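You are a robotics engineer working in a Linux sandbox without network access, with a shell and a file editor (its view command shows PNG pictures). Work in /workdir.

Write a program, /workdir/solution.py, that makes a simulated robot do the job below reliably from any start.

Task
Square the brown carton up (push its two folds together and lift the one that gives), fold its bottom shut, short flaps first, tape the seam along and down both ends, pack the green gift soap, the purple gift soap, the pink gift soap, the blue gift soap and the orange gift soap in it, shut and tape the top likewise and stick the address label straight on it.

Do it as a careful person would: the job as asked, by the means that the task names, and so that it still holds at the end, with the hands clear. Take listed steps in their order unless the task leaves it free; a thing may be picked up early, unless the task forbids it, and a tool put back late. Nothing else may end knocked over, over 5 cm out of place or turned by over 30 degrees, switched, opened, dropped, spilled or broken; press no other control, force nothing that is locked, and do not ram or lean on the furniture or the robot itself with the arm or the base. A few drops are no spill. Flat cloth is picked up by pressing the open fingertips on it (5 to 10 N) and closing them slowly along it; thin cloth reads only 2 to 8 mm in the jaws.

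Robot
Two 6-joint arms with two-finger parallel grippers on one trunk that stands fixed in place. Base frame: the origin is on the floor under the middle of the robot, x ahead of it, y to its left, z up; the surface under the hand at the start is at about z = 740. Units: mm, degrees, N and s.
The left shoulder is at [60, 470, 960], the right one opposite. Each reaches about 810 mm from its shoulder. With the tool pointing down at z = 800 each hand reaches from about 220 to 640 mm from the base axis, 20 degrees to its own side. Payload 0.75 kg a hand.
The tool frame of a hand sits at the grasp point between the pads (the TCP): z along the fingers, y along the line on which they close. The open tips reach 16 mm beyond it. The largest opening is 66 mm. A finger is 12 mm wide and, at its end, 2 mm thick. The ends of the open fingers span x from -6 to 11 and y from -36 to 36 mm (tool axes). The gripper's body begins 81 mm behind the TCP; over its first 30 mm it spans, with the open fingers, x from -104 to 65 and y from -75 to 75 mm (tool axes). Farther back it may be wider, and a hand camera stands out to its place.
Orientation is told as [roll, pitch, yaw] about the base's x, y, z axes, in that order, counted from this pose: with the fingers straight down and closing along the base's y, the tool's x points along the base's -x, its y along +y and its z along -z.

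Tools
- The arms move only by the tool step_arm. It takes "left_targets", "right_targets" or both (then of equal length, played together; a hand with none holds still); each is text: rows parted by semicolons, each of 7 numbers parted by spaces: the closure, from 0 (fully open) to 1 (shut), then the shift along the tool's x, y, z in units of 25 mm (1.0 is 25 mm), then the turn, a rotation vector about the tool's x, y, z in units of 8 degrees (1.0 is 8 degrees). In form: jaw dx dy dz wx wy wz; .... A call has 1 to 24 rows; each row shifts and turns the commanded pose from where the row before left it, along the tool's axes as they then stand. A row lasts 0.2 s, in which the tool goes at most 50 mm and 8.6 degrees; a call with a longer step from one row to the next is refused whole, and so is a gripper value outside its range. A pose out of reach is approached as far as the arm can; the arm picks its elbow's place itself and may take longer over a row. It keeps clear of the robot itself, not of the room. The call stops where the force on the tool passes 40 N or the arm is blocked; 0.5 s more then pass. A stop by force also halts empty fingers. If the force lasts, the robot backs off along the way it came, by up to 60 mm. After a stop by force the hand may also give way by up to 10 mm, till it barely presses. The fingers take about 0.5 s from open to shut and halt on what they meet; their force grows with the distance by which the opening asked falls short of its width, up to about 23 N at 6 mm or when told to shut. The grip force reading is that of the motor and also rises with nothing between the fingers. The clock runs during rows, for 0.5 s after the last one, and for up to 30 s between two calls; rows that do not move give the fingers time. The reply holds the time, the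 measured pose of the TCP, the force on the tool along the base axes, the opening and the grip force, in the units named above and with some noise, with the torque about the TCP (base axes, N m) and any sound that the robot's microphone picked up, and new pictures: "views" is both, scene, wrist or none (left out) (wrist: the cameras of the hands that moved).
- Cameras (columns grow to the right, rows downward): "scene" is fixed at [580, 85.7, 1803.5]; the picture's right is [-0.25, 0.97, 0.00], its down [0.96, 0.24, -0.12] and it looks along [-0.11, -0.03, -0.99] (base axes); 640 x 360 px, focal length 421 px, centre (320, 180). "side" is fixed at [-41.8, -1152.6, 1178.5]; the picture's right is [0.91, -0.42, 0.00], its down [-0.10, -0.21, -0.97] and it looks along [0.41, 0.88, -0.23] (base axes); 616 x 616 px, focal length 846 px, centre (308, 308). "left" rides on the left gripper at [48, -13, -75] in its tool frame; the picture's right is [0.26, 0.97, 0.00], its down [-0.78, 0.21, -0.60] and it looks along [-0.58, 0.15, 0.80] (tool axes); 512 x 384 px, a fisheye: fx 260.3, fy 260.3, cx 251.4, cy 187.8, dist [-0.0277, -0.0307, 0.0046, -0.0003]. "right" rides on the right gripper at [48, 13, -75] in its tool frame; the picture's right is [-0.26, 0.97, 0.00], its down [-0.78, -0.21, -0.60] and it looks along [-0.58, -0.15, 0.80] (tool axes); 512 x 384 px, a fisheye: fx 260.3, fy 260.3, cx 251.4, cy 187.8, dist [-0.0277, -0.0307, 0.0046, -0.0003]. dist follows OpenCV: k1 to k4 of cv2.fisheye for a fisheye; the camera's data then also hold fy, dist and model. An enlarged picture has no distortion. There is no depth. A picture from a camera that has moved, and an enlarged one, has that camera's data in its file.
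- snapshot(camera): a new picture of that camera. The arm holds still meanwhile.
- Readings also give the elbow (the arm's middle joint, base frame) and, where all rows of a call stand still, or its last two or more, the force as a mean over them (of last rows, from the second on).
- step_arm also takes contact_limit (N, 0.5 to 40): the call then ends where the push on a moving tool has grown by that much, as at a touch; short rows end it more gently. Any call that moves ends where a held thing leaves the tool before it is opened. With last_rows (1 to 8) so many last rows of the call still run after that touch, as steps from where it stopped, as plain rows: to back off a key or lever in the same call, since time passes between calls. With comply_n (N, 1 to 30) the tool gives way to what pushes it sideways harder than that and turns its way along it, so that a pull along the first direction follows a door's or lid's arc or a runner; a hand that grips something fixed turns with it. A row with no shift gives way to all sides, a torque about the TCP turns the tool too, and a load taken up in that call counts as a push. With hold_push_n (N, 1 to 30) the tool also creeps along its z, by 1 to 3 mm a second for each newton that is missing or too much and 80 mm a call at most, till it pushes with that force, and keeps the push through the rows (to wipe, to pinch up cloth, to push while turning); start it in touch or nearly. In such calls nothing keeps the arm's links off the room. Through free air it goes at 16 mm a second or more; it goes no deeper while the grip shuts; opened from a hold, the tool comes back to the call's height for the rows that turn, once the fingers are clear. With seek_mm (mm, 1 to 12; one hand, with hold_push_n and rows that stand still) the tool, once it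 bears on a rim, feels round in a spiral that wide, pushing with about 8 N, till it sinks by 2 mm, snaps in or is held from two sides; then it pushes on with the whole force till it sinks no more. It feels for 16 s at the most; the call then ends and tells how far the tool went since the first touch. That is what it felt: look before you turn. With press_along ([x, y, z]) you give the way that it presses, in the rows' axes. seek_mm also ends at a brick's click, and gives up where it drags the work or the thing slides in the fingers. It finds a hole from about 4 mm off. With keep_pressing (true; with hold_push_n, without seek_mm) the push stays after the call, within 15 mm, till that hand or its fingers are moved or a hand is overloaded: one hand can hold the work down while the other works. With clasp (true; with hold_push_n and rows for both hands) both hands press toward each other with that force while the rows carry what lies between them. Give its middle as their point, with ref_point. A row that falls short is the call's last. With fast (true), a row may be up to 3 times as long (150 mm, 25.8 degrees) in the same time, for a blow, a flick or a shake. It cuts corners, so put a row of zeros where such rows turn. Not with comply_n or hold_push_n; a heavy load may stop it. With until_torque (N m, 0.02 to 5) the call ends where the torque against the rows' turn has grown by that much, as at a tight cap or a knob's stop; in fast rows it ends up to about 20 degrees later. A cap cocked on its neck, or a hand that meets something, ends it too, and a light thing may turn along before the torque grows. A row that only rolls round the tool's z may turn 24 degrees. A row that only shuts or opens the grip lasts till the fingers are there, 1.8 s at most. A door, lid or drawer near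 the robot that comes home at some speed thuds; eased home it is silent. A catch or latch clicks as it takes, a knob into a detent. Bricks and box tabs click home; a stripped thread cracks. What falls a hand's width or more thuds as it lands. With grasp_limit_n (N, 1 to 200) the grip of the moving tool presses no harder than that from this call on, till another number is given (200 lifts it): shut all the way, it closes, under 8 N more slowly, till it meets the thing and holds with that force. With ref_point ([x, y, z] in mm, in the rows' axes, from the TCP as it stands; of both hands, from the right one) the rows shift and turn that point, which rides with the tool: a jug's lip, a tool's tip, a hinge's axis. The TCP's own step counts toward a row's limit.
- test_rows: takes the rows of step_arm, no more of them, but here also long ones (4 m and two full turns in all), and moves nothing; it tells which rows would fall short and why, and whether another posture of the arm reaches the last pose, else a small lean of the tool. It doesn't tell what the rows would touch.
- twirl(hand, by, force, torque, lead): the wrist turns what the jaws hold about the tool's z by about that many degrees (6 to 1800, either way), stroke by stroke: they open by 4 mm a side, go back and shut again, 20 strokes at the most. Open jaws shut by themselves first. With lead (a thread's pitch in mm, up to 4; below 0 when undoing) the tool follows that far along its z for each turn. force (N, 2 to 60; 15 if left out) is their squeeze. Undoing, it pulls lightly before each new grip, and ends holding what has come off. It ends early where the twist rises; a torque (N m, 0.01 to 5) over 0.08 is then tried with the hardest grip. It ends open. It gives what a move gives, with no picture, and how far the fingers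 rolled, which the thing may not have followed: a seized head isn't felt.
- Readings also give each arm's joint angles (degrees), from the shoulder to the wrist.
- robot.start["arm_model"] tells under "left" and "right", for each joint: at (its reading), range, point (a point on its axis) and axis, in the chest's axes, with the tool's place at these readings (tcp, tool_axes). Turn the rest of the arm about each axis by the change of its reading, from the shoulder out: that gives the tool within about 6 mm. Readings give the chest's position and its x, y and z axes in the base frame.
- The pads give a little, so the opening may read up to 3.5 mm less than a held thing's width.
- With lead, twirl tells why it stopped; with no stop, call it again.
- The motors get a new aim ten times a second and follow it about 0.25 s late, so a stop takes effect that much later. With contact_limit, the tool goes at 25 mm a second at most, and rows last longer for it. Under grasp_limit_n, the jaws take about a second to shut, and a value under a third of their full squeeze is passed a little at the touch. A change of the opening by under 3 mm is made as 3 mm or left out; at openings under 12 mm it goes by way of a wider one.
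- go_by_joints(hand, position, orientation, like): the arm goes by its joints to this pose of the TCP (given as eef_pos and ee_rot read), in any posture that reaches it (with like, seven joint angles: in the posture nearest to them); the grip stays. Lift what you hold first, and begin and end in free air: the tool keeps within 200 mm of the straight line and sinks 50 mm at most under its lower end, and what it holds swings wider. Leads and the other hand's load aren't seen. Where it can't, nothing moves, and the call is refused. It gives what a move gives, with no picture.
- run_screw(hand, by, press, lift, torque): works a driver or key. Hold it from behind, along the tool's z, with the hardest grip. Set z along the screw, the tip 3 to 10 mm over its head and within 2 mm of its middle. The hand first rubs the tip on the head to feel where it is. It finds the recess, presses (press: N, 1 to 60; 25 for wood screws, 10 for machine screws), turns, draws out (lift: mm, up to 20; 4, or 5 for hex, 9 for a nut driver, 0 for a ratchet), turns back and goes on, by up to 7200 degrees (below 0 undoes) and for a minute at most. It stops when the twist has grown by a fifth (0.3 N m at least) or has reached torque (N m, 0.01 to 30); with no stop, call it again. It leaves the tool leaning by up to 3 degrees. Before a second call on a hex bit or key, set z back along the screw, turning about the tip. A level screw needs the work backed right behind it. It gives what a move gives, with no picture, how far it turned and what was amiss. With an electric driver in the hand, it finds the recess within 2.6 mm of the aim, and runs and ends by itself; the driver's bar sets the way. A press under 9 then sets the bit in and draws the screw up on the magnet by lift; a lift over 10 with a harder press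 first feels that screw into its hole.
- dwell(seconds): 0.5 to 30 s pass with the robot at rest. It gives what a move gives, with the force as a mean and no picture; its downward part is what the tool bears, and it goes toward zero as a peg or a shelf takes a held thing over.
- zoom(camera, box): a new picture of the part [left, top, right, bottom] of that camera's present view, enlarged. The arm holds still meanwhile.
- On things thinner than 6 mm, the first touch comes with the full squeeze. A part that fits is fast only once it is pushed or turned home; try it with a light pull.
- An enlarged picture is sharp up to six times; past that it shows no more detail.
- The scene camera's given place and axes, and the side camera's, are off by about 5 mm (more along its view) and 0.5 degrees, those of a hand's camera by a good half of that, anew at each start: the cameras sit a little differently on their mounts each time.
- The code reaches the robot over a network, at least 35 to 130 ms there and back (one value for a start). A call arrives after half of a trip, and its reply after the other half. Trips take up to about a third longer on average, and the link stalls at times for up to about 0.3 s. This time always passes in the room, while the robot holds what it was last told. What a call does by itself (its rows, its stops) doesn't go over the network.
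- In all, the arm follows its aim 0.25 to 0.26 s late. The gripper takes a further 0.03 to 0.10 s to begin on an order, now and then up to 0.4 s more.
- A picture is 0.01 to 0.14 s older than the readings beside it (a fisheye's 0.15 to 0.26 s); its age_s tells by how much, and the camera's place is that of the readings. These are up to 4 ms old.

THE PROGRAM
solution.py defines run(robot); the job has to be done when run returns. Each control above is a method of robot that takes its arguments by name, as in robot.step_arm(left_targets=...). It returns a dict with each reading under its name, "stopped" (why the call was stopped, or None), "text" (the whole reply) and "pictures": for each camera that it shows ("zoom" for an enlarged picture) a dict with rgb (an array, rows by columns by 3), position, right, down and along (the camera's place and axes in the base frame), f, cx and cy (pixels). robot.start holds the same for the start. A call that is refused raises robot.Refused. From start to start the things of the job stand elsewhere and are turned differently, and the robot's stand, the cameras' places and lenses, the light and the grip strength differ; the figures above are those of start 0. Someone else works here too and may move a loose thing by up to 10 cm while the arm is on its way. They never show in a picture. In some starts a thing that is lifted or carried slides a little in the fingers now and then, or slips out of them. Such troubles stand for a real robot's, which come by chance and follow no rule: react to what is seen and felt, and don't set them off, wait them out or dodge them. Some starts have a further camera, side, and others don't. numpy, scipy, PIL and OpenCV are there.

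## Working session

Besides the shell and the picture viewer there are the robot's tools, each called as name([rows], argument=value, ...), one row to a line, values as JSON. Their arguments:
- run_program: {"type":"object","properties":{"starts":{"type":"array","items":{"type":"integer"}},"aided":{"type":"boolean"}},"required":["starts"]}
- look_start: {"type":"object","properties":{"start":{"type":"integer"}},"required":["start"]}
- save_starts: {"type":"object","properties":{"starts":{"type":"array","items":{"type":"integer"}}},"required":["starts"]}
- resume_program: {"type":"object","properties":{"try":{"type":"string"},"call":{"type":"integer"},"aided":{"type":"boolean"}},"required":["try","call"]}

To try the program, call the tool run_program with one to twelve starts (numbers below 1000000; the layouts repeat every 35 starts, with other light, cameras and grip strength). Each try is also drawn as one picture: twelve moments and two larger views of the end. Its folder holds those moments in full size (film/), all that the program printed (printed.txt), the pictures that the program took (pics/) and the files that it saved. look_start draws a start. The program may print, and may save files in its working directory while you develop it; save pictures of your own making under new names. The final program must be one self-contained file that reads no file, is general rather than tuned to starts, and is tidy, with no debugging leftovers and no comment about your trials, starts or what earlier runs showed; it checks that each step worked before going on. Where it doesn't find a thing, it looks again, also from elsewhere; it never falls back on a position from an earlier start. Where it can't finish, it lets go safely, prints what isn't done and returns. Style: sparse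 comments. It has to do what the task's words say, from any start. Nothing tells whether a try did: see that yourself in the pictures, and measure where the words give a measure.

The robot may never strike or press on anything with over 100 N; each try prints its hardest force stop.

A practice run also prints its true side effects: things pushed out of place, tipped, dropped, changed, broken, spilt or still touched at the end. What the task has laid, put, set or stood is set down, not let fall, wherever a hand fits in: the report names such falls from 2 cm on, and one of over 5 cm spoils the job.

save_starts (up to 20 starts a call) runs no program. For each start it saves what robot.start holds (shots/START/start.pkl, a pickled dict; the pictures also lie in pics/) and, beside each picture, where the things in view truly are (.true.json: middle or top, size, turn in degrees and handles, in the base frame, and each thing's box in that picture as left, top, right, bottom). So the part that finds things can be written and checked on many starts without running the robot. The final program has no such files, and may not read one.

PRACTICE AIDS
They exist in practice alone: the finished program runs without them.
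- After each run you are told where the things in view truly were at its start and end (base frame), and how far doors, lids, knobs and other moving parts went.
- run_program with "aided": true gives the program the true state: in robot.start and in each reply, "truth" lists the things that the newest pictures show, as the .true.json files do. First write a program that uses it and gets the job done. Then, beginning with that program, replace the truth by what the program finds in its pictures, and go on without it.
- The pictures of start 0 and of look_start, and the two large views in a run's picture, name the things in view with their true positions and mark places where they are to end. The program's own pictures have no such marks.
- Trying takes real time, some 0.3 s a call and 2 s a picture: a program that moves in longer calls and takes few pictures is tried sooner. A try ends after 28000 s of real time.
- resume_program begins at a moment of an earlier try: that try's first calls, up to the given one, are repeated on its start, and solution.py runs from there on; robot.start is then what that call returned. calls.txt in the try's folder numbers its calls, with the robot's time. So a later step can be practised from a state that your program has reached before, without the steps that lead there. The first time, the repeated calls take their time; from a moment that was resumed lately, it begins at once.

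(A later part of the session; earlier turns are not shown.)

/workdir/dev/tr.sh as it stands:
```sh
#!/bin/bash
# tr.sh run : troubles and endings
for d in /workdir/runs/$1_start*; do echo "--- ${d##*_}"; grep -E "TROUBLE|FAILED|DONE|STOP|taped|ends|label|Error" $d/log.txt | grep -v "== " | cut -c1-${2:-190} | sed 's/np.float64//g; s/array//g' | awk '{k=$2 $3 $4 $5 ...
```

run_program(starts=[127,204,131,141,142,170,172,173,159,147,152,168], aided=true)

```text
start 127: the program ran to its end; ended at 1055 s after 617 calls; force stops 0; side effects: none; picture: runs/142_start127/film.png
truly, at the start (base frame, mm): brown carton middle [441.0, 105.0, 742.0], turned -68.0 degrees; green gift soap middle [533.0, 450.0, 764.0], turned -75.0 degrees; brown carton inside top [404.0, 90.0, 818.0], turned -68.0 degrees; purple gift soap middle [557.0, 342.0, 764.0], turned -82.0 degrees; pink gift soap middle [616.0, 468.0, 764.0], turned -80.0 degrees; blue gift soap middle [640.0, 360.0, 764.0], turned -73.0 degrees; orange gift soap middle [711.0, 432.0, 764.0], turned -76.0 degrees; address label middle [419.0, -387.0, 824.0], turned -90.0 degrees; brown carton front bottom flap middle [363.0, 73.0, 742.0], turned to 0.0 degrees (shut 90.0, open 0.0); brown carton left bottom flap middle [353.0, 107.0, 748.0], turned to 0.0 degrees (shut 90.0, open 0.0); brown carton back bottom flap middle [420.0, -66.0, 751.0], turned to 0.0 degrees (shut 90.0, open 0.0); brown carton left wall middle [427.0, 137.0, 748.0], turned to 2.0 degrees (shut 90.0, open 0.0); brown carton right bottom flap middle [437.0, -97.0, 744.0], turned to -0.0 degrees (shut 90.0, open 0.0); brown carton back wall middle [498.0, -34.0, 751.0], turned to 178.0 degrees (shut 90.0, open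 0.0); brown carton right wall middle [511.0, -67.0, 744.0], turned to 2.0 degrees (shut 90.0, open 0.0); brown carton left top flap middle [501.0, 168.0, 748.0], turned to 0.0 degrees (shut 90.0, open 0.0)
truly, at the end (base frame, mm): brown carton middle [409.0, -45.0, 787.0], turned 179.0 degrees; green gift soap middle [478.0, 14.0, 762.0], turned -90.0 degrees; brown carton inside top [410.0, 32.0, 748.0], turned 179.0 degrees; purple gift soap middle [340.0, 13.0, 762.0], turned -91.0 degrees; pink gift soap middle [409.0, 11.0, 759.0], turned -90.0 degrees; blue gift soap middle [467.0, 11.0, 792.0], turned -91.0 degrees; orange gift soap middle [710.0, 432.0, 764.0], turned -71.0 degrees; address label middle [419.0, -387.0, 824.0], turned -90.0 degrees; soap board middle [629.0, 414.0, 744.0], turned -78.0 degrees; carton leaflet middle [775.0, 47.0, 873.0], turned -87.0 degrees; brown carton back top flap middle [406.0, 111.0, 871.0], turned to -3.6 degrees (shut 90.0, open 0.0); brown carton left top flap middle [519.0, 31.0, 867.0], turned to 1.2 degrees (shut 90.0, open 0.0); brown carton back wall middle [406.0, 109.0, 787.0], turned to 92.0 degrees (shut 90.0, open 0.0)
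truly, parts that move: brown carton front bottom flap turns from 90 (shut) to 0 (open) degrees: 0 at the start, -3.8 to 90.4 on the way, 90.2 at the end; brown carton left bottom flap turns from 90 (shut) to 0 (open) degrees: 0 at the start, 0 to 154.9 on the way, 89.9 at the end; brown carton back bottom flap turns from 90 (shut) to 0 (open) degrees: 0 at the start, -2.2 to 90.4 on the way, 90.2 at the end; brown carton left wall turns from 90 (shut) to 0 (open) degrees: 2 at the start, 2 to 135 on the way, 88 at the end; brown carton right bottom flap turns from 90 (shut) to 0 (open) degrees: -0 at the start, -0 to 146.6 on the way, 89.9 at the end; brown carton back wall turns from 90 (shut) to 0 (open) degrees: 178 at the start, 45 to 178 on the way, 92 at the end; brown carton right wall turns from 90 (shut) to 0 (open) degrees: 2 at the start, 2 to 135 on the way, 88 at the end; brown carton left top flap turns from 90 (shut) to 0 (open) degrees: 0 at the start, 0 to 1.2 on the way, 1.2 at the end

start 204: the program ran to its end; ended at 1751 s after 1075 calls; force stops 0; side effects: none; picture: runs/142_start204/film.png
truly, at the start (base frame, mm): brown carton middle [423.0, -14.0, 742.0], turned -90.0 degrees; green gift soap middle [287.0, 333.0, 764.0], turned -88.0 degrees; brown carton inside top [384.0, -14.0, 818.0], turned -90.0 degrees; purple gift soap middle [285.0, 223.0, 764.0], turned -95.0 degrees; pink gift soap middle [372.0, 331.0, 764.0], turned -93.0 degrees; blue gift soap middle [370.0, 221.0, 764.0], turned -86.0 degrees; orange gift soap middle [456.0, 275.0, 764.0], turned -89.0 degrees; address label middle [318.0, -480.0, 824.0], turned -91.0 degrees; soap board middle [371.0, 276.0, 744.0], turned -91.0 degrees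; brown carton front bottom flap middle [339.0, -14.0, 742.0], turned to 0.0 degrees (shut 90.0, open 0.0); brown carton left bottom flap middle [343.0, 21.0, 748.0], turned to 0.0 degrees (shut 90.0, open 0.0); brown carton back bottom flap middle [340.0, -164.0, 751.0], turned to 0.0 degrees (shut 90.0, open 0.0); brown carton left wall middle [423.0, 21.0, 748.0], turned to 2.0 degrees (shut 90.0, open 0.0); brown carton back wall middle [423.0, -164.0, 751.0], turned to 178.0 degrees (shut 90.0, open 0.0); brown carton left top flap middle [503.0, 21.0, 748.0], turned to 0.0 degrees (shut 90.0, open 0.0); brown carton front top flap middle [507.0, -14.0, 742.0], turned to 0.0 degrees (shut 90.0, open 0.0)
truly, at the end (base frame, mm): brown carton middle [320.0, -172.0, 787.0], turned 139.0 degrees; green gift soap middle [403.0, -173.0, 762.0], turned -131.0 degrees; brown carton inside top [370.0, -114.0, 748.0], turned 139.0 degrees; purple gift soap middle [302.0, -87.0, 762.0], turned -130.0 degrees; pink gift soap middle [356.0, -132.0, 758.0], turned -132.0 degrees; blue gift soap middle [392.0, -166.0, 792.0], turned -130.0 degrees; orange gift soap middle [313.0, -93.0, 792.0], turned -131.0 degrees; address label middle [345.0, -138.0, 835.0], turned -132.0 degrees; label feeder middle [344.0, -480.0, 786.0], turned -91.0 degrees
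truly, parts that move: brown carton front bottom flap turns from 90 (shut) to 0 (open) degrees: 0 at the start, -5.7 to 90.3 on the way, 90 at the end; brown carton left bottom flap turns from 90 (shut) to 0 (open) degrees: 0 at the start, 0 to 150.5 on the way, 89.7 at the end; brown carton back bottom flap turns from 90 (shut) to 0 (open) degrees: 0 at the start, -2.1 to 90.3 on the way, 90 at the end; brown carton left wall turns from 90 (shut) to 0 (open) degrees: 2 at the start, 2 to 135 on the way, 89 at the end; brown carton back wall turns from 90 (shut) to 0 (open) degrees: 178 at the start, 45 to 178 on the way, 91 at the end; brown carton left top flap turns from 90 (shut) to 0 (open) degrees: 0 at the start, 0 to 104.2 on the way, 89.9 at the end; brown carton front top flap turns from 90 (shut) to 0 (open) degrees: 0 at the start, -52.5 to 90.3 on the way, 90.1 at the end; brown carton back top flap turns from 90 (shut) to 0 (open) degrees: 0 at the start, -57.8 to 90.3 on the way, 90.2 at the end

start 131: the program ran to its end; ended at 1660 s after 1005 calls; force stops 1, the hardest at 40 N; side effects: none; picture: runs/142_start131/film.png
truly, at the start (base frame, mm): brown carton middle [401.0, 159.0, 742.0], turned -66.0 degrees; green gift soap middle [507.0, 360.0, 764.0], turned 73.0 degrees; brown carton inside top [364.0, 143.0, 818.0], turned -66.0 degrees; purple gift soap middle [545.0, 463.0, 764.0], turned 66.0 degrees; pink gift soap middle [427.0, 389.0, 764.0], turned 68.0 degrees; blue gift soap middle [465.0, 493.0, 764.0], turned 75.0 degrees; orange gift soap middle [366.0, 470.0, 764.0], turned 72.0 degrees; address label middle [365.0, -337.0, 824.0], turned -89.0 degrees; brown carton back bottom flap middle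 [385.0, -12.0, 751.0], turned to 0.0 degrees (shut 90.0, open 0.0); brown carton back wall middle [461.0, 22.0, 751.0], turned to 178.0 degrees (shut 90.0, open 0.0); brown carton front bottom flap middle [324.0, 125.0, 742.0], turned to 0.0 degrees (shut 90.0, open 0.0); brown carton left bottom flap middle [313.0, 159.0, 748.0], turned to 0.0 degrees (shut 90.0, open 0.0); brown carton back top flap middle [538.0, 56.0, 751.0], turned to 0.0 degrees (shut 90.0, open 0.0); brown carton left wall middle [386.0, 191.0, 748.0], turned to 2.0 degrees (shut 90.0, open 0.0); red tape gun middle [451.0, -209.0, 778.0], turned 1.0 degrees; brown carton front top flap middle [477.0, 193.0, 742.0], turned to 0.0 degrees (shut 90.0, open 0.0)
truly, at the end (base frame, mm): brown carton middle [361.0, -63.0, 787.0], turned 147.0 degrees; green gift soap middle [442.0, -49.0, 762.0], turned 59.0 degrees; brown carton inside top [402.0, 2.0, 748.0], turned 147.0 degrees; purple gift soap middle [327.0, 17.0, 762.0], turned 65.0 degrees; pink gift soap middle [387.0, -14.0, 758.0], turned 58.0 degrees; blue gift soap middle [435.0, -44.0, 792.0], turned 63.0 degrees; orange gift soap middle [341.0, 17.0, 792.0], turned 50.0 degrees; address label middle [381.0, -24.0, 836.0], turned -123.0 degrees
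truly, parts that move: brown carton back bottom flap turns from 90 (shut) to 0 (open) degrees: 0 at the start, -2.1 to 90.4 on the way, 90 at the end; brown carton back wall turns from 90 (shut) to 0 (open) degrees: 178 at the start, 45 to 178 on the way, 92.1 at the end; brown carton front bottom flap turns from 90 (shut) to 0 (open) degrees: 0 at the start, -3.9 to 90.3 on the way, 90 at the end; brown carton left bottom flap turns from 90 (shut) to 0 (open) degrees: 0 at the start, 0 to 148.3 on the way, 89.7 at the end; brown carton back top flap turns from 90 (shut) to 0 (open) degrees: 0 at the start, -58.8 to 90.3 on the way, 89.2 at the end; brown carton left wall turns from 90 (shut) to 0 (open) degrees: 2 at the start, 2 to 135 on the way, 87.9 at the end; brown carton front top flap turns from 90 (shut) to 0 (open) degrees: 0 at the start, -52.4 to 90.3 on the way, 89.3 at the end; brown carton left top flap turns from 90 (shut) to 0 (open) degrees: 0 at the start, 0 to 105.7 on the way, 89.7 at the end

start 141: the program ran to its end; ended at 1756 s after 1073 calls; force stops 0; side effects: none; picture: runs/142_start141/film.png
truly, at the start (base frame, mm): brown carton middle [351.0, 13.0, 742.0], turned -88.0 degrees; green gift soap middle [484.0, 169.0, 764.0], turned 5.0 degrees; brown carton inside top [311.0, 12.0, 818.0], turned -88.0 degrees; purple gift soap middle [594.0, 174.0, 764.0], turned -2.0 degrees; pink gift soap middle [481.0, 254.0, 764.0], turned 0.0 degrees; blue gift soap middle [591.0, 258.0, 764.0], turned 7.0 degrees; orange gift soap middle [532.0, 341.0, 764.0], turned 4.0 degrees; address label middle [325.0, -515.0, 824.0], turned -91.0 degrees; brown carton back wall middle [355.0, -137.0, 751.0], turned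 to 178.0 degrees (shut 90.0, open 0.0); brown carton back bottom flap middle [271.0, -139.0, 751.0], turned to 0.0 degrees (shut 90.0, open 0.0); brown carton back top flap middle [439.0, -135.0, 751.0], turned to 0.0 degrees (shut 90.0, open 0.0); brown carton front bottom flap middle [267.0, 10.0, 742.0], turned to 0.0 degrees (shut 90.0, open 0.0); brown carton left wall middle [350.0, 48.0, 748.0], turned to 2.0 degrees (shut 90.0, open 0.0); brown carton left bottom flap middle [270.0, 46.0, 748.0], turned to 0.0 degrees (shut 90.0, open 0.0); brown carton front top flap middle [435.0, 15.0, 742.0], turned to 0.0 degrees (shut 90.0, open 0.0); brown carton left top flap middle [430.0, 50.0, 748.0], turned to 0.0 degrees (shut 90.0, open 0.0)
truly, at the end (base frame, mm): brown carton middle [329.0, -177.0, 787.0], turned 140.0 degrees; green gift soap middle [416.0, -171.0, 762.0], turned 48.0 degrees; brown carton inside top [378.0, -118.0, 748.0], turned 140.0 degrees; purple gift soap middle [315.0, -92.0, 762.0], turned -126.0 degrees; pink gift soap middle [365.0, -132.0, 758.0], turned 52.0 degrees; blue gift soap middle [407.0, -165.0, 792.0], turned -132.0 degrees; orange gift soap middle [324.0, -93.0, 792.0], turned 52.0 degrees; address label middle [356.0, -145.0, 835.0], turned -129.0 degrees; label feeder middle [351.0, -515.0, 786.0], turned -91.0 degrees
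truly, parts that move: brown carton back wall turns from 90 (shut) to 0 (open) degrees: 178 at the start, 45 to 178 on the way, 91.8 at the end; brown carton back bottom flap turns from 90 (shut) to 0 (open) degrees: 0 at the start, -2.4 to 90.4 on the way, 90 at the end; brown carton back top flap turns from 90 (shut) to 0 (open) degrees: 0 at the start, -56.2 to 90.3 on the way, 90.2 at the end; brown carton front bottom flap turns from 90 (shut) to 0 (open) degrees: 0 at the start, -6.1 to 90.4 on the way, 90 at the end; brown carton left wall turns from 90 (shut) to 0 (open) degrees: 2 at the start, 2 to 135 on the way, 88.2 at the end; brown carton left bottom flap turns from 90 (shut) to 0 (open) degrees: 0 at the start, 0 to 150.9 on the way, 89.7 at the end; brown carton front top flap turns from 90 (shut) to 0 (open) degrees: 0 at the start, -52.1 to 90.3 on the way, 90.2 at the end; brown carton left top flap turns from 90 (shut) to 0 (open) degrees: 0 at the start, 0 to 105.3 on the way, 89.9 at the end

start 142: the program ran to its end; ended at 1440 s after 839 calls; force stops 0; side effects: none; picture: runs/142_start142/film.png
truly, at the start (base frame, mm): brown carton middle [445.0, 84.0, 742.0], turned -113.0 degrees; green gift soap middle [425.0, 422.0, 764.0], turned -81.0 degrees; brown carton inside top [409.0, 99.0, 818.0], turned -113.0 degrees; purple gift soap middle [437.0, 312.0, 764.0], turned -88.0 degrees; pink gift soap middle [510.0, 431.0, 764.0], turned -86.0 degrees; blue gift soap middle [522.0, 322.0, 764.0], turned -79.0 degrees; orange gift soap middle [600.0, 385.0, 764.0], turned -82.0 degrees; address label middle [410.0, -429.0, 824.0], turned -92.0 degrees; brown carton back bottom flap middle [309.0, -21.0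, 751.0], turned to 0.0 degrees (shut 90.0, open 0.0); brown carton back wall middle [386.0, -54.0, 751.0], turned to 178.0 degrees (shut 90.0, open 0.0); brown carton right bottom flap middle [299.0, -55.0, 744.0], turned to -0.0 degrees (shut 90.0, open 0.0); brown carton back top flap middle [463.0, -87.0, 751.0], turned to 0.0 degrees (shut 90.0, open 0.0); brown carton front bottom flap middle [368.0, 117.0, 742.0], turned to 0.0 degrees (shut 90.0, open 0.0); brown carton left bottom flap middle [386.0, 147.0, 748.0], turned to 0.0 degrees (shut 90.0, open 0.0); brown carton left wall middle [459.0, 116.0, 748.0], turned to 2.0 degrees (shut 90.0, open 0.0); brown carton front top flap middle [522.0, 51.0, 742.0], turned to 0.0 degrees (shut 90.0, open 0.0)
truly, at the end (base frame, mm): brown carton middle [340.0, -148.0, 787.0], turned 138.0 degrees; green gift soap middle [418.0, -150.0, 762.0], turned -133.0 degrees; brown carton inside top [391.0, -91.0, 748.0], turned 138.0 degrees; purple gift soap middle [328.0, -61.0, 762.0], turned -129.0 degrees; pink gift soap middle [371.0, -107.0, 758.0], turned -131.0 degrees; blue gift soap middle [413.0, -138.0, 792.0], turned -131.0 degrees; orange gift soap middle [337.0, -64.0, 792.0], turned -131.0 degrees; address label middle [365.0, -113.0, 835.0], turned -132.0 degrees
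truly, parts that move: brown carton back bottom flap turns from 90 (shut) to 0 (open) degrees: 0 at the start, -1.6 to 90.3 on the way, 90 at the end; brown carton back wall turns from 90 (shut) to 0 (open) degrees: 178 at the start, 45 to 178 on the way, 92.5 at the end; brown carton right bottom flap turns from 90 (shut) to 0 (open) degrees: -0 at the start, -0 to 149.5 on the way, 89.7 at the end; brown carton back top flap turns from 90 (shut) to 0 (open) degrees: 0 at the start, -59.8 to 90.3 on the way, 90.2 at the end; brown carton front bottom flap turns from 90 (shut) to 0 (open) degrees: 0 at the start, -4.2 to 90.3 on the way, 90 at the end; brown carton left bottom flap turns from 90 (shut) to 0 (open) degrees: 0 at the start, 0 to 150.9 on the way, 89.7 at the end; brown carton left wall turns from 90 (shut) to 0 (open) degrees: 2 at the start, 2 to 135 on the way, 87.5 at the end; brown carton front top flap turns from 90 (shut) to 0 (open) degrees: 0 at the start, -52.6 to 90.3 on the way, 90.2 at the end

start 170: the program ran to its end; ended at 1390 s after 835 calls; force stops 0; side effects: none; picture: runs/142_start170/film.png
truly, at the start (base frame, mm): brown carton middle [351.0, 55.0, 742.0], turned -100.0 degrees; green gift soap middle [346.0, 420.0, 764.0], turned -103.0 degrees; brown carton inside top [312.0, 62.0, 818.0], turned -100.0 degrees; purple gift soap middle [316.0, 314.0, 764.0], turned -110.0 degrees; pink gift soap middle [428.0, 397.0, 764.0], turned -108.0 degrees; blue gift soap middle [397.0, 291.0, 764.0], turned -101.0 degrees; orange gift soap middle [494.0, 321.0, 764.0], turned -104.0 degrees; address label middle [329.0, -418.0, 824.0], turned -88.0 degrees; brown carton back wall middle [325.0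, -92.0, 751.0], turned to 178.0 degrees (shut 90.0, open 0.0); brown carton back top flap middle [408.0, -107.0, 751.0], turned to 0.0 degrees (shut 90.0, open 0.0); brown carton left wall middle [357.0, 90.0, 748.0], turned to 2.0 degrees (shut 90.0, open 0.0); brown carton front top flap middle [433.0, 41.0, 742.0], turned to 0.0 degrees (shut 90.0, open 0.0); brown carton back bottom flap middle [242.0, -78.0, 751.0], turned to 0.0 degrees (shut 90.0, open 0.0); brown carton left top flap middle [436.0, 76.0, 748.0], turned to 0.0 degrees (shut 90.0, open 0.0); brown carton front bottom flap middle [268.0, 70.0, 742.0], turned to 0.0 degrees (shut 90.0, open 0.0); soap board middle [412.0, 344.0, 744.0], turned -106.0 degrees
truly, at the end (base frame, mm): brown carton middle [331.0, -135.0, 787.0], turned 141.0 degrees; green gift soap middle [416.0, -128.0, 762.0], turned -130.0 degrees; brown carton inside top [380.0, -76.0, 748.0], turned 141.0 degrees; purple gift soap middle [310.0, -50.0, 762.0], turned -125.0 degrees; pink gift soap middle [363.0, -88.0, 758.0], turned -129.0 degrees; blue gift soap middle [408.0, -119.0, 792.0], turned -132.0 degrees; orange gift soap middle [323.0, -55.0, 792.0], turned -128.0 degrees; address label middle [356.0, -99.0, 835.0], turned -129.0 degrees
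truly, parts that move: brown carton back wall turns from 90 (shut) to 0 (open) degrees: 178 at the start, 45 to 178 on the way, 92.4 at the end; brown carton back top flap turns from 90 (shut) to 0 (open) degrees: 0 at the start, -59.7 to 90.3 on the way, 90.2 at the end; brown carton left wall turns from 90 (shut) to 0 (open) degrees: 2 at the start, 2 to 135 on the way, 87.6 at the end; brown carton front top flap turns from 90 (shut) to 0 (open) degrees: 0 at the start, -54.9 to 90.3 on the way, 90.2 at the end; brown carton back bottom flap turns from 90 (shut) to 0 (open) degrees: 0 at the start, -1.6 to 90.4 on the way, 90 at the end; brown carton left top flap turns from 90 (shut) to 0 (open) degrees: 0 at the start, 0 to 105.7 on the way, 89.9 at the end; brown carton front bottom flap turns from 90 (shut) to 0 (open) degrees: 0 at the start, -8.2 to 90.4 on the way, 90 at the end; brown carton left bottom flap turns from 90 (shut) to 0 (open) degrees: 0 at the start, 0 to 154.1 on the way, 89.7 at the end

start 172: the program ran to its end; ended at 1474 s after 863 calls; force stops 0; side effects: none; picture: runs/142_start172/film.png
truly, at the start (base frame, mm): brown carton middle [394.0, 62.0, 742.0], turned -86.0 degrees; green gift soap middle [302.0, 261.0, 764.0], turned -6.0 degrees; brown carton inside top [354.0, 59.0, 818.0], turned -86.0 degrees; purple gift soap middle [410.0, 245.0, 764.0], turned -13.0 degrees; pink gift soap middle [314.0, 345.0, 764.0], turned -11.0 degrees; blue gift soap middle [423.0, 329.0, 764.0], turned -4.0 degrees; orange gift soap middle [382.0, 421.0, 764.0], turned -7.0 degrees; address label middle [319.0, -400.0, 824.0], turned -91.0 degrees; brown carton back bottom flap middle [322.0, -94.0,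 751.0], turned to 0.0 degrees (shut 90.0, open 0.0); brown carton back wall middle [405.0, -87.0, 751.0], turned to 178.0 degrees (shut 90.0, open 0.0); brown carton front bottom flap middle [310.0, 56.0, 742.0], turned to 0.0 degrees (shut 90.0, open 0.0); brown carton left bottom flap middle [311.0, 91.0, 748.0], turned to 0.0 degrees (shut 90.0, open 0.0); brown carton left wall middle [391.0, 97.0, 748.0], turned to 2.0 degrees (shut 90.0, open 0.0); brown carton back top flap middle [489.0, -81.0, 751.0], turned to -0.0 degrees (shut 90.0, open 0.0); brown carton front top flap middle [477.0, 69.0, 742.0], turned to 0.0 degrees (shut 90.0, open 0.0); brown carton left top flap middle [471.0, 103.0, 748.0], turned to 0.0 degrees (shut 90.0, open 0.0)
truly, at the end (base frame, mm): brown carton middle [323.0, -126.0, 787.0], turned 143.0 degrees; green gift soap middle [404.0, -121.0, 762.0], turned -126.0 degrees; brown carton inside top [370.0, -65.0, 748.0], turned 143.0 degrees; purple gift soap middle [300.0, -41.0, 762.0], turned -128.0 degrees; pink gift soap middle [354.0, -81.0, 758.0], turned -128.0 degrees; blue gift soap middle [394.0, -120.0, 792.0], turned -133.0 degrees; orange gift soap middle [308.0, -53.0, 792.0], turned -126.0 degrees; address label middle [348.0, -88.0, 835.0], turned -129.0 degrees
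truly, parts that move: brown carton back bottom flap turns from 90 (shut) to 0 (open) degrees: 0 at the start, -1.6 to 90.4 on the way, 90 at the end; brown carton back wall turns from 90 (shut) to 0 (open) degrees: 178 at the start, 45 to 178 on the way, 92.3 at the end; brown carton front bottom flap turns from 90 (shut) to 0 (open) degrees: 0 at the start, -9.4 to 90.4 on the way, 90 at the end; brown carton left bottom flap turns from 90 (shut) to 0 (open) degrees: 0 at the start, 0 to 155.6 on the way, 89.7 at the end; brown carton left wall turns from 90 (shut) to 0 (open) degrees: 2 at the start, 2 to 135 on the way, 87.7 at the end; brown carton back top flap turns from 90 (shut) to 0 (open) degrees: -0 at the start, -60 to 90.3 on the way, 90.2 at the end; brown carton front top flap turns from 90 (shut) to 0 (open) degrees: 0 at the start, -54.3 to 90.3 on the way, 90.3 at the end; brown carton left top flap turns from 90 (shut) to 0 (open) degrees: 0 at the start, 0 to 105.7 on the way, 89.9 at the end

start 173: the program ran to its end; ended at 1494 s after 876 calls; force stops 0; side effects: none; picture: runs/142_start173/film.png
truly, at the start (base frame, mm): brown carton middle [475.0, 168.0, 742.0], turned -76.0 degrees; green gift soap middle [423.0, 378.0, 764.0], turned -2.0 degrees; brown carton inside top [436.0, 159.0, 818.0], turned -76.0 degrees; purple gift soap middle [532.0, 369.0, 764.0], turned -9.0 degrees; pink gift soap middle [429.0, 462.0, 764.0], turned -7.0 degrees; blue gift soap middle [539.0, 454.0, 764.0], turned 0.0 degrees; orange gift soap middle [491.0, 543.0, 764.0], turned -3.0 degrees; address label middle [416.0, -311.0, 824.0], turned -90.0 degrees; brown carton back bottom flap middle [430.0, 2.0, 751.0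], turned to 0.0 degrees (shut 90.0, open 0.0); brown carton front bottom flap middle [393.0, 148.0, 742.0], turned to 0.0 degrees (shut 90.0, open 0.0); brown carton back wall middle [511.0, 23.0, 751.0], turned to 178.0 degrees (shut 90.0, open 0.0); brown carton left bottom flap middle [389.0, 183.0, 748.0], turned to 0.0 degrees (shut 90.0, open 0.0); brown carton left wall middle [466.0, 202.0, 748.0], turned to 2.0 degrees (shut 90.0, open 0.0); brown carton back top flap middle [592.0, 43.0, 751.0], turned to 0.0 degrees (shut 90.0, open 0.0); red tape gun middle [504.0, -185.0, 778.0], turned 0.0 degrees; brown carton front top flap middle [556.0, 188.0, 742.0], turned to 0.0 degrees (shut 90.0, open 0.0)
truly, at the end (base frame, mm): brown carton middle [379.0, -39.0, 787.0], turned 141.0 degrees; green gift soap middle [456.0, -41.0, 762.0], turned -132.0 degrees; brown carton inside top [427.0, 21.0, 748.0], turned 141.0 degrees; purple gift soap middle [360.0, 39.0, 762.0], turned -129.0 degrees; pink gift soap middle [407.0, 0.0, 758.0], turned -130.0 degrees; blue gift soap middle [454.0, -31.0, 792.0], turned -128.0 degrees; orange gift soap middle [363.0, 39.0, 792.0], turned -132.0 degrees; address label middle [403.0, -3.0, 835.0], turned -128.0 degrees
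truly, parts that move: brown carton back bottom flap turns from 90 (shut) to 0 (open) degrees: 0 at the start, -3.1 to 90.4 on the way, 90 at the end; brown carton front bottom flap turns from 90 (shut) to 0 (open) degrees: 0 at the start, -5.7 to 90.4 on the way, 90 at the end; brown carton back wall turns from 90 (shut) to 0 (open) degrees: 178 at the start, 45 to 178 on the way, 92.1 at the end; brown carton left bottom flap turns from 90 (shut) to 0 (open) degrees: 0 at the start, 0 to 147.2 on the way, 89.7 at the end; brown carton left wall turns from 90 (shut) to 0 (open) degrees: 2 at the start, 2 to 135 on the way, 87.9 at the end; brown carton back top flap turns from 90 (shut) to 0 (open) degrees: 0 at the start, -58.5 to 90.3 on the way, 90.2 at the end; brown carton front top flap turns from 90 (shut) to 0 (open) degrees: 0 at the start, -54.5 to 90.3 on the way, 90.2 at the end; brown carton left top flap turns from 90 (shut) to 0 (open) degrees: 0 at the start, 0 to 105.6 on the way, 89.9 at the end

start 159: the program ran to its end; ended at 2101 s after 1350 calls; force stops 5, the hardest at 40 N; side effects: none; picture: runs/142_start159/film.png
truly, at the start (base frame, mm): brown carton middle [473.0, 137.0, 742.0], turned -92.0 degrees; green gift soap middle [418.0, 473.0, 764.0], turned -92.0 degrees; brown carton inside top [434.0, 138.0, 818.0], turned -92.0 degrees; purple gift soap middle [408.0, 363.0, 764.0], turned -99.0 degrees; pink gift soap middle [502.0, 466.0, 764.0], turned -97.0 degrees; blue gift soap middle [493.0, 356.0, 764.0], turned -90.0 degrees; orange gift soap middle [582.0, 404.0, 764.0], turned -93.0 degrees; address label middle [430.0, -324.0, 824.0], turned -91.0 degrees; soap board middle [498.0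, 411.0, 744.0], turned -95.0 degrees; label feeder middle [456.0, -325.0, 786.0], turned -91.0 degrees; brown carton left bottom flap middle [395.0, 175.0, 748.0], turned to 0.0 degrees (shut 90.0, open 0.0); brown carton left wall middle [475.0, 172.0, 748.0], turned to 2.0 degrees (shut 90.0, open 0.0); brown carton front bottom flap middle [390.0, 140.0, 742.0], turned to 0.0 degrees (shut 90.0, open 0.0); brown carton left top flap middle [555.0, 170.0, 748.0], turned to 0.0 degrees (shut 90.0, open 0.0); tape board middle [511.0, -259.0, 744.0], turned -91.0 degrees; brown carton front top flap middle [557.0, 134.0, 742.0], turned to 0.0 degrees (shut 90.0, open 0.0)
truly, at the end (base frame, mm): brown carton middle [373.0, -58.0, 787.0], turned 143.0 degrees; green gift soap middle [463.0, -45.0, 762.0], turned -126.0 degrees; brown carton inside top [420.0, 3.0, 748.0], turned 143.0 degrees; purple gift soap middle [355.0, 35.0, 762.0], turned -124.0 degrees; pink gift soap middle [409.0, -8.0, 758.0], turned -126.0 degrees; blue gift soap middle [456.0, -42.0, 792.0], turned -127.0 degrees; orange gift soap middle [364.0, 30.0, 792.0], turned -129.0 degrees; address label middle [398.0, -21.0, 835.0], turned -126.0 degrees
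truly, parts that move: brown carton left bottom flap turns from 90 (shut) to 0 (open) degrees: 0 at the start, 0 to 151.6 on the way, 89.7 at the end; brown carton left wall turns from 90 (shut) to 0 (open) degrees: 2 at the start, 2 to 135 on the way, 87.7 at the end; brown carton front bottom flap turns from 90 (shut) to 0 (open) degrees: 0 at the start, -8.3 to 90.4 on the way, 90 at the end; brown carton left top flap turns from 90 (shut) to 0 (open) degrees: 0 at the start, 0 to 105.8 on the way, 89.9 at the end; brown carton front top flap turns from 90 (shut) to 0 (open) degrees: 0 at the start, -55 to 90.3 on the way, 90.2 at the end; brown carton back wall turns from 90 (shut) to 0 (open) degrees: 178 at the start, 45 to 178 on the way, 92.3 at the end; brown carton back bottom flap turns from 90 (shut) to 0 (open) degrees: 0 at the start, -3.5 to 90.4 on the way, 90 at the end; brown carton right wall turns from 90 (shut) to 0 (open) degrees: 2 at the start, 2 to 135 on the way, 87.7 at the end

start 147: the program ran to its end; ended at 1669 s after 1071 calls; force stops 0; side effects: none; picture: runs/142_start147/film.png
truly, at the start (base frame, mm): brown carton middle [411.0, 112.0, 742.0], turned -91.0 degrees; green gift soap middle [371.0, 313.0, 764.0], turned -2.0 degrees; brown carton inside top [371.0, 113.0, 818.0], turned -91.0 degrees; purple gift soap middle [481.0, 304.0, 764.0], turned -9.0 degrees; pink gift soap middle [378.0, 398.0, 764.0], turned -7.0 degrees; blue gift soap middle [488.0, 389.0, 764.0], turned 0.0 degrees; orange gift soap middle [440.0, 478.0, 764.0], turned -3.0 degrees; address label middle [374.0, -345.0, 824.0], turned -90.0 degrees; brown carton back bottom flap middle [324.0, -36.0, 751.0], turned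 to 0.0 degrees (shut 90.0, open 0.0); brown carton right bottom flap middle [327.0, -71.0, 744.0], turned to -0.0 degrees (shut 90.0, open 0.0); brown carton front bottom flap middle [327.0, 114.0, 742.0], turned to 0.0 degrees (shut 90.0, open 0.0); brown carton back wall middle [408.0, -38.0, 751.0], turned to 178.0 degrees (shut 90.0, open 0.0); brown carton left bottom flap middle [332.0, 149.0, 748.0], turned to 0.0 degrees (shut 90.0, open 0.0); brown carton left wall middle [412.0, 147.0, 748.0], turned to 2.0 degrees (shut 90.0, open 0.0); brown carton back top flap middle [492.0, -40.0, 751.0], turned to 0.0 degrees (shut 90.0, open 0.0); soap board middle [433.0, 393.0, 744.0], turned -5.0 degrees
truly, at the end (base frame, mm): brown carton middle [351.0, -74.0, 787.0], turned 145.0 degrees; green gift soap middle [432.0, -65.0, 762.0], turned 53.0 degrees; brown carton inside top [395.0, -11.0, 748.0], turned 145.0 degrees; purple gift soap middle [326.0, 16.0, 762.0], turned -125.0 degrees; pink gift soap middle [379.0, -28.0, 758.0], turned -126.0 degrees; blue gift soap middle [427.0, -56.0, 792.0], turned -121.0 degrees; orange gift soap middle [335.0, 3.0, 792.0], turned -125.0 degrees; address label middle [374.0, -38.0, 835.0], turned -125.0 degrees
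truly, parts that move: brown carton back bottom flap turns from 90 (shut) to 0 (open) degrees: 0 at the start, -2.6 to 90.4 on the way, 90 at the end; brown carton right bottom flap turns from 90 (shut) to 0 (open) degrees: -0 at the start, -0 to 152.2 on the way, 89.7 at the end; brown carton front bottom flap turns from 90 (shut) to 0 (open) degrees: 0 at the start, -7.3 to 90.3 on the way, 90 at the end; brown carton back wall turns from 90 (shut) to 0 (open) degrees: 178 at the start, 45 to 178 on the way, 91.5 at the end; brown carton left bottom flap turns from 90 (shut) to 0 (open) degrees: 0 at the start, 0 to 148.8 on the way, 89.7 at the end; brown carton left wall turns from 90 (shut) to 0 (open) degrees: 2 at the start, 2 to 135 on the way, 88.5 at the end; brown carton back top flap turns from 90 (shut) to 0 (open) degrees: 0 at the start, -57.5 to 90.3 on the way, 90.2 at the end; brown carton front top flap turns from 90 (shut) to 0 (open) degrees: 0 at the start, -52.6 to 90.3 on the way, 90.2 at the end

start 152: the program ran to its end; ended at 1441 s after 864 calls; force stops 0; side effects: none; picture: runs/142_start152/film.png
truly, at the start (base frame, mm): brown carton middle [466.0, -23.0, 742.0], turned -97.0 degrees; green gift soap middle [372.0, 318.0, 764.0], turned -100.0 degrees; brown carton inside top [427.0, -18.0, 818.0], turned -97.0 degrees; purple gift soap middle [348.0, 211.0, 764.0], turned -107.0 degrees; pink gift soap middle [455.0, 300.0, 764.0], turned -105.0 degrees; blue gift soap middle [431.0, 192.0, 764.0], turned -98.0 degrees; orange gift soap middle [526.0, 227.0, 764.0], turned -101.0 degrees; address label middle [375.0, -502.0, 824.0], turned -88.0 degrees; soap board middle [443.0, 246.0, 744.0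], turned -103.0 degrees; brown carton back bottom flap middle [365.0, -161.0, 751.0], turned to 0.0 degrees (shut 90.0, open 0.0); brown carton front bottom flap middle [383.0, -12.0, 742.0], turned to 0.0 degrees (shut 90.0, open 0.0); brown carton right bottom flap middle [364.0, -197.0, 744.0], turned to -0.0 degrees (shut 90.0, open 0.0); brown carton left bottom flap middle [391.0, 22.0, 748.0], turned to 0.0 degrees (shut 90.0, open 0.0); brown carton back wall middle [448.0, -171.0, 751.0], turned to 178.0 degrees (shut 90.0, open 0.0); brown carton right wall middle [444.0, -206.0, 744.0], turned to 2.0 degrees (shut 90.0, open 0.0); brown carton left wall middle [470.0, 12.0, 748.0], turned to 2.0 degrees (shut 90.0, open 0.0)
truly, at the end (base frame, mm): brown carton middle [331.0, -175.0, 787.0], turned 138.0 degrees; green gift soap middle [412.0, -175.0, 762.0], turned -134.0 degrees; brown carton inside top [383.0, -118.0, 748.0], turned 138.0 degrees; purple gift soap middle [318.0, -89.0, 762.0], turned -129.0 degrees; pink gift soap middle [366.0, -132.0, 758.0], turned -130.0 degrees; blue gift soap middle [408.0, -168.0, 792.0], turned -149.0 degrees; orange gift soap middle [330.0, -93.0, 792.0], turned -135.0 degrees; address label middle [361.0, -143.0, 835.0], turned -131.0 degrees; label feeder middle [402.0, -501.0, 786.0], turned -88.0 degrees
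truly, parts that move: brown carton back bottom flap turns from 90 (shut) to 0 (open) degrees: 0 at the start, -1.7 to 90.3 on the way, 90 at the end; brown carton front bottom flap turns from 90 (shut) to 0 (open) degrees: 0 at the start, -5.3 to 90.3 on the way, 90 at the end; brown carton right bottom flap turns from 90 (shut) to 0 (open) degrees: -0 at the start, -0 to 147.1 on the way, 89.7 at the end; brown carton left bottom flap turns from 90 (shut) to 0 (open) degrees: 0 at the start, 0 to 148.3 on the way, 89.7 at the end; brown carton back wall turns from 90 (shut) to 0 (open) degrees: 178 at the start, 45 to 178 on the way, 91.5 at the end; brown carton right wall turns from 90 (shut) to 0 (open) degrees: 2 at the start, 2 to 135 on the way, 88.5 at the end; brown carton left wall turns from 90 (shut) to 0 (open) degrees: 2 at the start, 2 to 135 on the way, 88.5 at the end; brown carton left top flap turns from 90 (shut) to 0 (open) degrees: 0 at the start, 0 to 104.8 on the way, 89.9 at the end

start 168: the program ran to its end; ended at 1590 s after 999 calls; force stops 0; side effects: none; picture: runs/142_start168/film.png
truly, at the start (base frame, mm): brown carton middle [466.0, -43.0, 742.0], turned -102.0 degrees; green gift soap middle [588.0, 173.0, 764.0], turned 80.0 degrees; brown carton inside top [427.0, -34.0, 818.0], turned -102.0 degrees; purple gift soap middle [613.0, 280.0, 764.0], turned 73.0 degrees; pink gift soap middle [505.0, 192.0, 764.0], turned 75.0 degrees; blue gift soap middle [531.0, 300.0, 764.0], turned 82.0 degrees; orange gift soap middle [435.0, 266.0, 764.0], turned 79.0 degrees; address label middle [438.0, -535.0, 824.0], turned -87.0 degrees; brown carton front bottom flap middle [384.0, -25.0, 742.0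], turned to 0.0 degrees (shut 90.0, open 0.0); brown carton left bottom flap middle [396.0, 9.0, 748.0], turned to 0.0 degrees (shut 90.0, open 0.0); brown carton back bottom flap middle [352.0, -171.0, 751.0], turned to 0.0 degrees (shut 90.0, open 0.0); brown carton left wall middle [474.0, -8.0, 748.0], turned to 2.0 degrees (shut 90.0, open 0.0); brown carton back wall middle [434.0, -189.0, 751.0], turned to 178.0 degrees (shut 90.0, open 0.0); brown carton right bottom flap middle [348.0, -206.0, 744.0], turned to -0.0 degrees (shut 90.0, open 0.0); soap board middle [518.0, 246.0, 744.0], turned 77.0 degrees; brown carton left top flap middle [552.0, -25.0, 748.0], turned to 0.0 degrees (shut 90.0, open 0.0)
truly, at the end (base frame, mm): brown carton middle [373.0, -165.0, 787.0], turned 137.0 degrees; green gift soap middle [455.0, -159.0, 762.0], turned 44.0 degrees; brown carton inside top [426.0, -109.0, 748.0], turned 137.0 degrees; purple gift soap middle [360.0, -80.0, 762.0], turned 44.0 degrees; pink gift soap middle [410.0, -119.0, 758.0], turned 48.0 degrees; blue gift soap middle [452.0, -155.0, 792.0], turned 46.0 degrees; orange gift soap middle [368.0, -82.0, 792.0], turned 42.0 degrees; address label middle [403.0, -134.0, 835.0], turned -133.0 degrees; label feeder middle [464.0, -533.0, 786.0], turned -87.0 degrees
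truly, parts that move: brown carton front bottom flap turns from 90 (shut) to 0 (open) degrees: 0 at the start, -3.5 to 90.3 on the way, 90 at the end; brown carton left bottom flap turns from 90 (shut) to 0 (open) degrees: 0 at the start, 0 to 148.5 on the way, 89.7 at the end; brown carton back bottom flap turns from 90 (shut) to 0 (open) degrees: 0 at the start, -5.2 to 90.4 on the way, 90 at the end; brown carton left wall turns from 90 (shut) to 0 (open) degrees: 2 at the start, 2 to 135 on the way, 87.6 at the end; brown carton back wall turns from 90 (shut) to 0 (open) degrees: 178 at the start, 45 to 178 on the way, 92.4 at the end; brown carton right bottom flap turns from 90 (shut) to 0 (open) degrees: -0 at the start, -0 to 153.2 on the way, 89.7 at the end; brown carton left top flap turns from 90 (shut) to 0 (open) degrees: 0 at the start, 0 to 103.9 on the way, 89.9 at the end; brown carton front top flap turns from 90 (shut) to 0 (open) degrees: 0 at the start, -52.7 to 90.3 on the way, 90.2 at the end
```

```bash
cd /workdir; dev/tr.sh 142 170 | grep -v label; sed -n '/pack the orange/,$p' runs/142_start127/log.txt | cut -c1-170; for d in runs/142_*; do echo $d $(grep -c "end take_gun" $d/log.txt) $(grep "gap" $d/log.txt | grep -o "N [0-9.]*" | sort -k2 -n | tail -1); done
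```

```text
--- start127
#313 ends {1, -1}
#328 taped 1.00
#491 STOP stopped in row 5 (left hand): the held thing left the tool; the commanded pose i
#491 TROUBLE stopped in row 5 (left hand): the held thing left the tool; the commanded pose is now the measured one ['<lambda>:1207', 'pack:1727', 'put_soap:1740', 'move:
#544 TROUBLE the orange soap is not well in the jaws ['<lambda>:1207', 'pack:1727', 'put_soap:1738', 'take_soap:1772'] l[710. 427. 780.] gap56.8 r[ 303. -650. 1178.] gap5
#566 TROUBLE something is in the left hand's way ['<lambda>:1207', 'pack:1727', 'put_soap:1738', 'take_soap:1769'] l[706. 429. 780.] gap65.9 r[ 303. -651. 1179.] gap65.9
#588 TROUBLE something is in the left hand's way ['<lambda>:1207', 'pack:1727', 'put_soap:1738', 'take_soap:1769'] l[710. 428. 781.] gap65.9 r[ 303. -651. 1179.] gap65.9
#615 FAILED Trouble("something is in the left hand's way") ['attempt:1218', 'told:2081', '<lambda>:1207', 'pack:1727', 'put_soap:1738']
--- start131
#287 TROUBLE the gun does not sit well in the jaws ['tape:1510', 'run_tape:2106', 'run_tape:1561', 'bring:1160'] l[ 198.  756. 1202.] gap66.0 r[ 388. -218.  923.] gap36.1
#430 ends {1, -1}
#447 taped 1.00
#558 STOP stopped in row 8 (left hand): the held thing left the tool; the commanded pose i
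#558 TROUBLE stopped in row 8 (left hand): the held thing left the tool; the commanded pose is now the measured one ['<lambda>:1207', 'pack:1727', 'put_soap:1740', 'move:
#582 STOP stopped in row 6 (left hand): the held thing left the tool; the commanded pose i
#582 TROUBLE stopped in row 6 (left hand): the held thing left the tool; the commanded pose is now the measured one ['<lambda>:1207', 'pack:1727', 'put_soap:1740', 'move:
#867 STOP stopped in row 3 (right hand): the force on the tool passed its limit at 40 N (t
#937 ends {1, -1}
#954 taped 1.00
#1005 DONE t1658 real1932
--- start141
#386 ends {-1}
#523 ends {1, -1}
#540 taped 1.00
#1001 ends {1, -1}
#1016 taped 1.00
#1073 DONE t1754 real2069
--- start142
#320 ends {1, -1}
#337 taped 1.00
#767 ends {1, -1}
#784 taped 1.00
#839 DONE t1438 real1688
--- start147
#373 ends {-1}
#521 ends {1, -1}
#538 taped 1.00
#997 ends {1, -1}
#1014 taped 1.00
#1071 DONE t1667 real2003
--- start152
#317 ends {1, -1}
#334 taped 1.00
#512 STOP stopped in row 7 (left hand): the held thing left the tool; the commanded pose i
#512 TROUBLE stopped in row 7 (left hand): the held thing left the tool; the commanded pose is now the measured one ['<lambda>:1207', 'pack:1727', 'put_soap:1740', 'move:
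#791 ends {1, -1}
#808 taped 1.00
#864 DONE t1439 real1661
--- start159
#328 STOP stopped in row 4 (right hand): the force on the tool passed its limit at 40 N (t
#329 STOP stopped in row 3 (right hand): the force on the tool passed its limit at 40 N (t
#330 STOP stopped in row 4 (right hand): the force on the tool passed its limit at 40 N (t
#335 STOP stopped in row 5 (right hand): the force on the tool passed its limit at 40 N (t
#337 STOP stopped in row 7 (right hand): the force on the tool passed its limit at 40 N (t
#353 TROUBLE stopped in row 4 (right hand): the force on the tool passed its limit at 40 N (the readings are from after the stop); the commanded pose is now the me ['tape
#519 ends {-1}
#695 ends {-1}
#811 ends {1, -1}
#827 taped 1.00
#1280 ends {1, -1}
#1296 taped 1.00
#1350 DONE t2099 real2611
--- start168
#121 TROUBLE the carton is caught or has slipped from under the finger ['square:1311', 'lift_fold_:2115', 'lift_fold:1406'] l[353. -53. 745.] gap0.0 r[ 377. -287.  772.] 
#337 ends {1, -1}
#354 taped 1.00
#926 ends {1, -1}
#943 taped 1.00
#999 DONE t1588 real1909
--- start170
#320 ends {1, -1}
#336 taped 1.00
#762 ends {1, -1}
#778 taped 1.00
#835 DONE t1388 real1641
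--- start172
#346 ends {1, -1}
#362 taped 1.00
#789 ends {1, -1}
#805 taped 1.00
#863 DONE t1472 real1725
--- start173
#373 ends {1, -1}
#390 taped 1.00
#804 ends {1, -1}
#821 taped 1.00
#876 DONE t1492 real1704
--- start204
#340 ends {1, -1}
#357 taped 1.00
#562 STOP stopped in row 6 (left hand): the held thing left the tool; the commanded pose i
#562 TROUBLE stopped in row 6 (left hand): the held thing left the tool; the commanded pose is now the measured one ['<lambda>:1207', 'pack:1727', 'put_soap:1740', 'move:
#864 ends {-1}
#999 ends {1, -1}
#1016 taped 1.00
#1075 DONE t1749 real2110
#528 == 13 pack the orange soap t895 real950
#535 glance (array([ 3., -2.]), 0)
#544 gap 56.8 N 15.8 lag [-3.2 -0.1 -3.8]
#544 TROUBLE the orange soap is not well in the jaws ['<lambda>:1207', 'pack:1727', 'put_soap:1738', 'take_soap:1772'] l[710. 427. 780.] gap56.8 r[ 303. -650. 1178.] gap5
#546 w? b[? ? ? ?] t[? 1 ? -4]
#551 look standi [407  32  89  92  -3  -1   7   5] moved [1 0 0] true-est [ 0.1 -0.3 -1. ] 2 w? b[? ? ? ?] t[? 1 ? -4]
#558 glance (array([ 3., -1.]), -1)
#566 FORCE l 31 [-25.   1.  18.] [  1.  56.  58.  12.  40. -73.] ['put_soap', 'take_soap', 'lower']
#566 TROUBLE something is in the left hand's way ['<lambda>:1207', 'pack:1727', 'put_soap:1738', 'take_soap:1769'] l[706. 429. 780.] gap65.9 r[ 303. -651. 1179.] gap65.9
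#568 w? b[? ? ? ?] t[? 1 ? -4]
#569 FORCE l 31 [-26.   1.  18.] [  1.  56.  58.  12.  40. -73.] ['let_go', 'grip', 'grip']
#573 look standi [407  32  89  92  -3  -1   7   5] moved [0 0 0] true-est [ 0.3 -0.3 -1. ] 2 w? b[? ? ? ?] t[? 1 ? -4]
#580 glance (array([ 3., -1.]), -1)
#588 TROUBLE something is in the left hand's way ['<lambda>:1207', 'pack:1727', 'put_soap:1738', 'take_soap:1769'] l[710. 428. 781.] gap65.9 r[ 303. -651. 1179.] gap65.9
#590 w? b[? ? ? ?] t[? ? ? -4]
#595 look standi [407  32  89  92  -3  -1   7   5] moved [0 0 0] true-est [ 0.2 -0.3 -1. ] 2 w? b[? ? ? ?] t[? 1 ? -4]
#602 glance (array([ 3., -1.]), 0)
#610 TROUBLE something is in the left hand's way ['<lambda>:1207', 'pack:1727', 'put_soap:1738', 'take_soap:1769'] l[707. 430. 780.] gap65.9 r[ 303. -651. 1179.] gap65.9
#612 w? b[? ? ? ?] t[? ? ? -4]
#615 FAILED Trouble("something is in the left hand's way") ['attempt:1218', 'told:2081', '<lambda>:1207', 'pack:1727', 'put_soap:1738']
#617 w? b[? ? ? ?] t[? 1 ? -4]
runs/142_start127 1 N 32.8
runs/142_start131 3 N 24.2
runs/142_start141 3 N 23.5
runs/142_start142 2 N 28.0
runs/142_start147 3 N 24.2
runs/142_start152 2 N 33.0
runs/142_start159 5 N 27.2
runs/142_start168 2 N 24.2
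runs/142_start170 2 N 28.5
runs/142_start172 2 N 33.3
runs/142_start173 2 N 30.6
runs/142_start204 3 N 23.5
```

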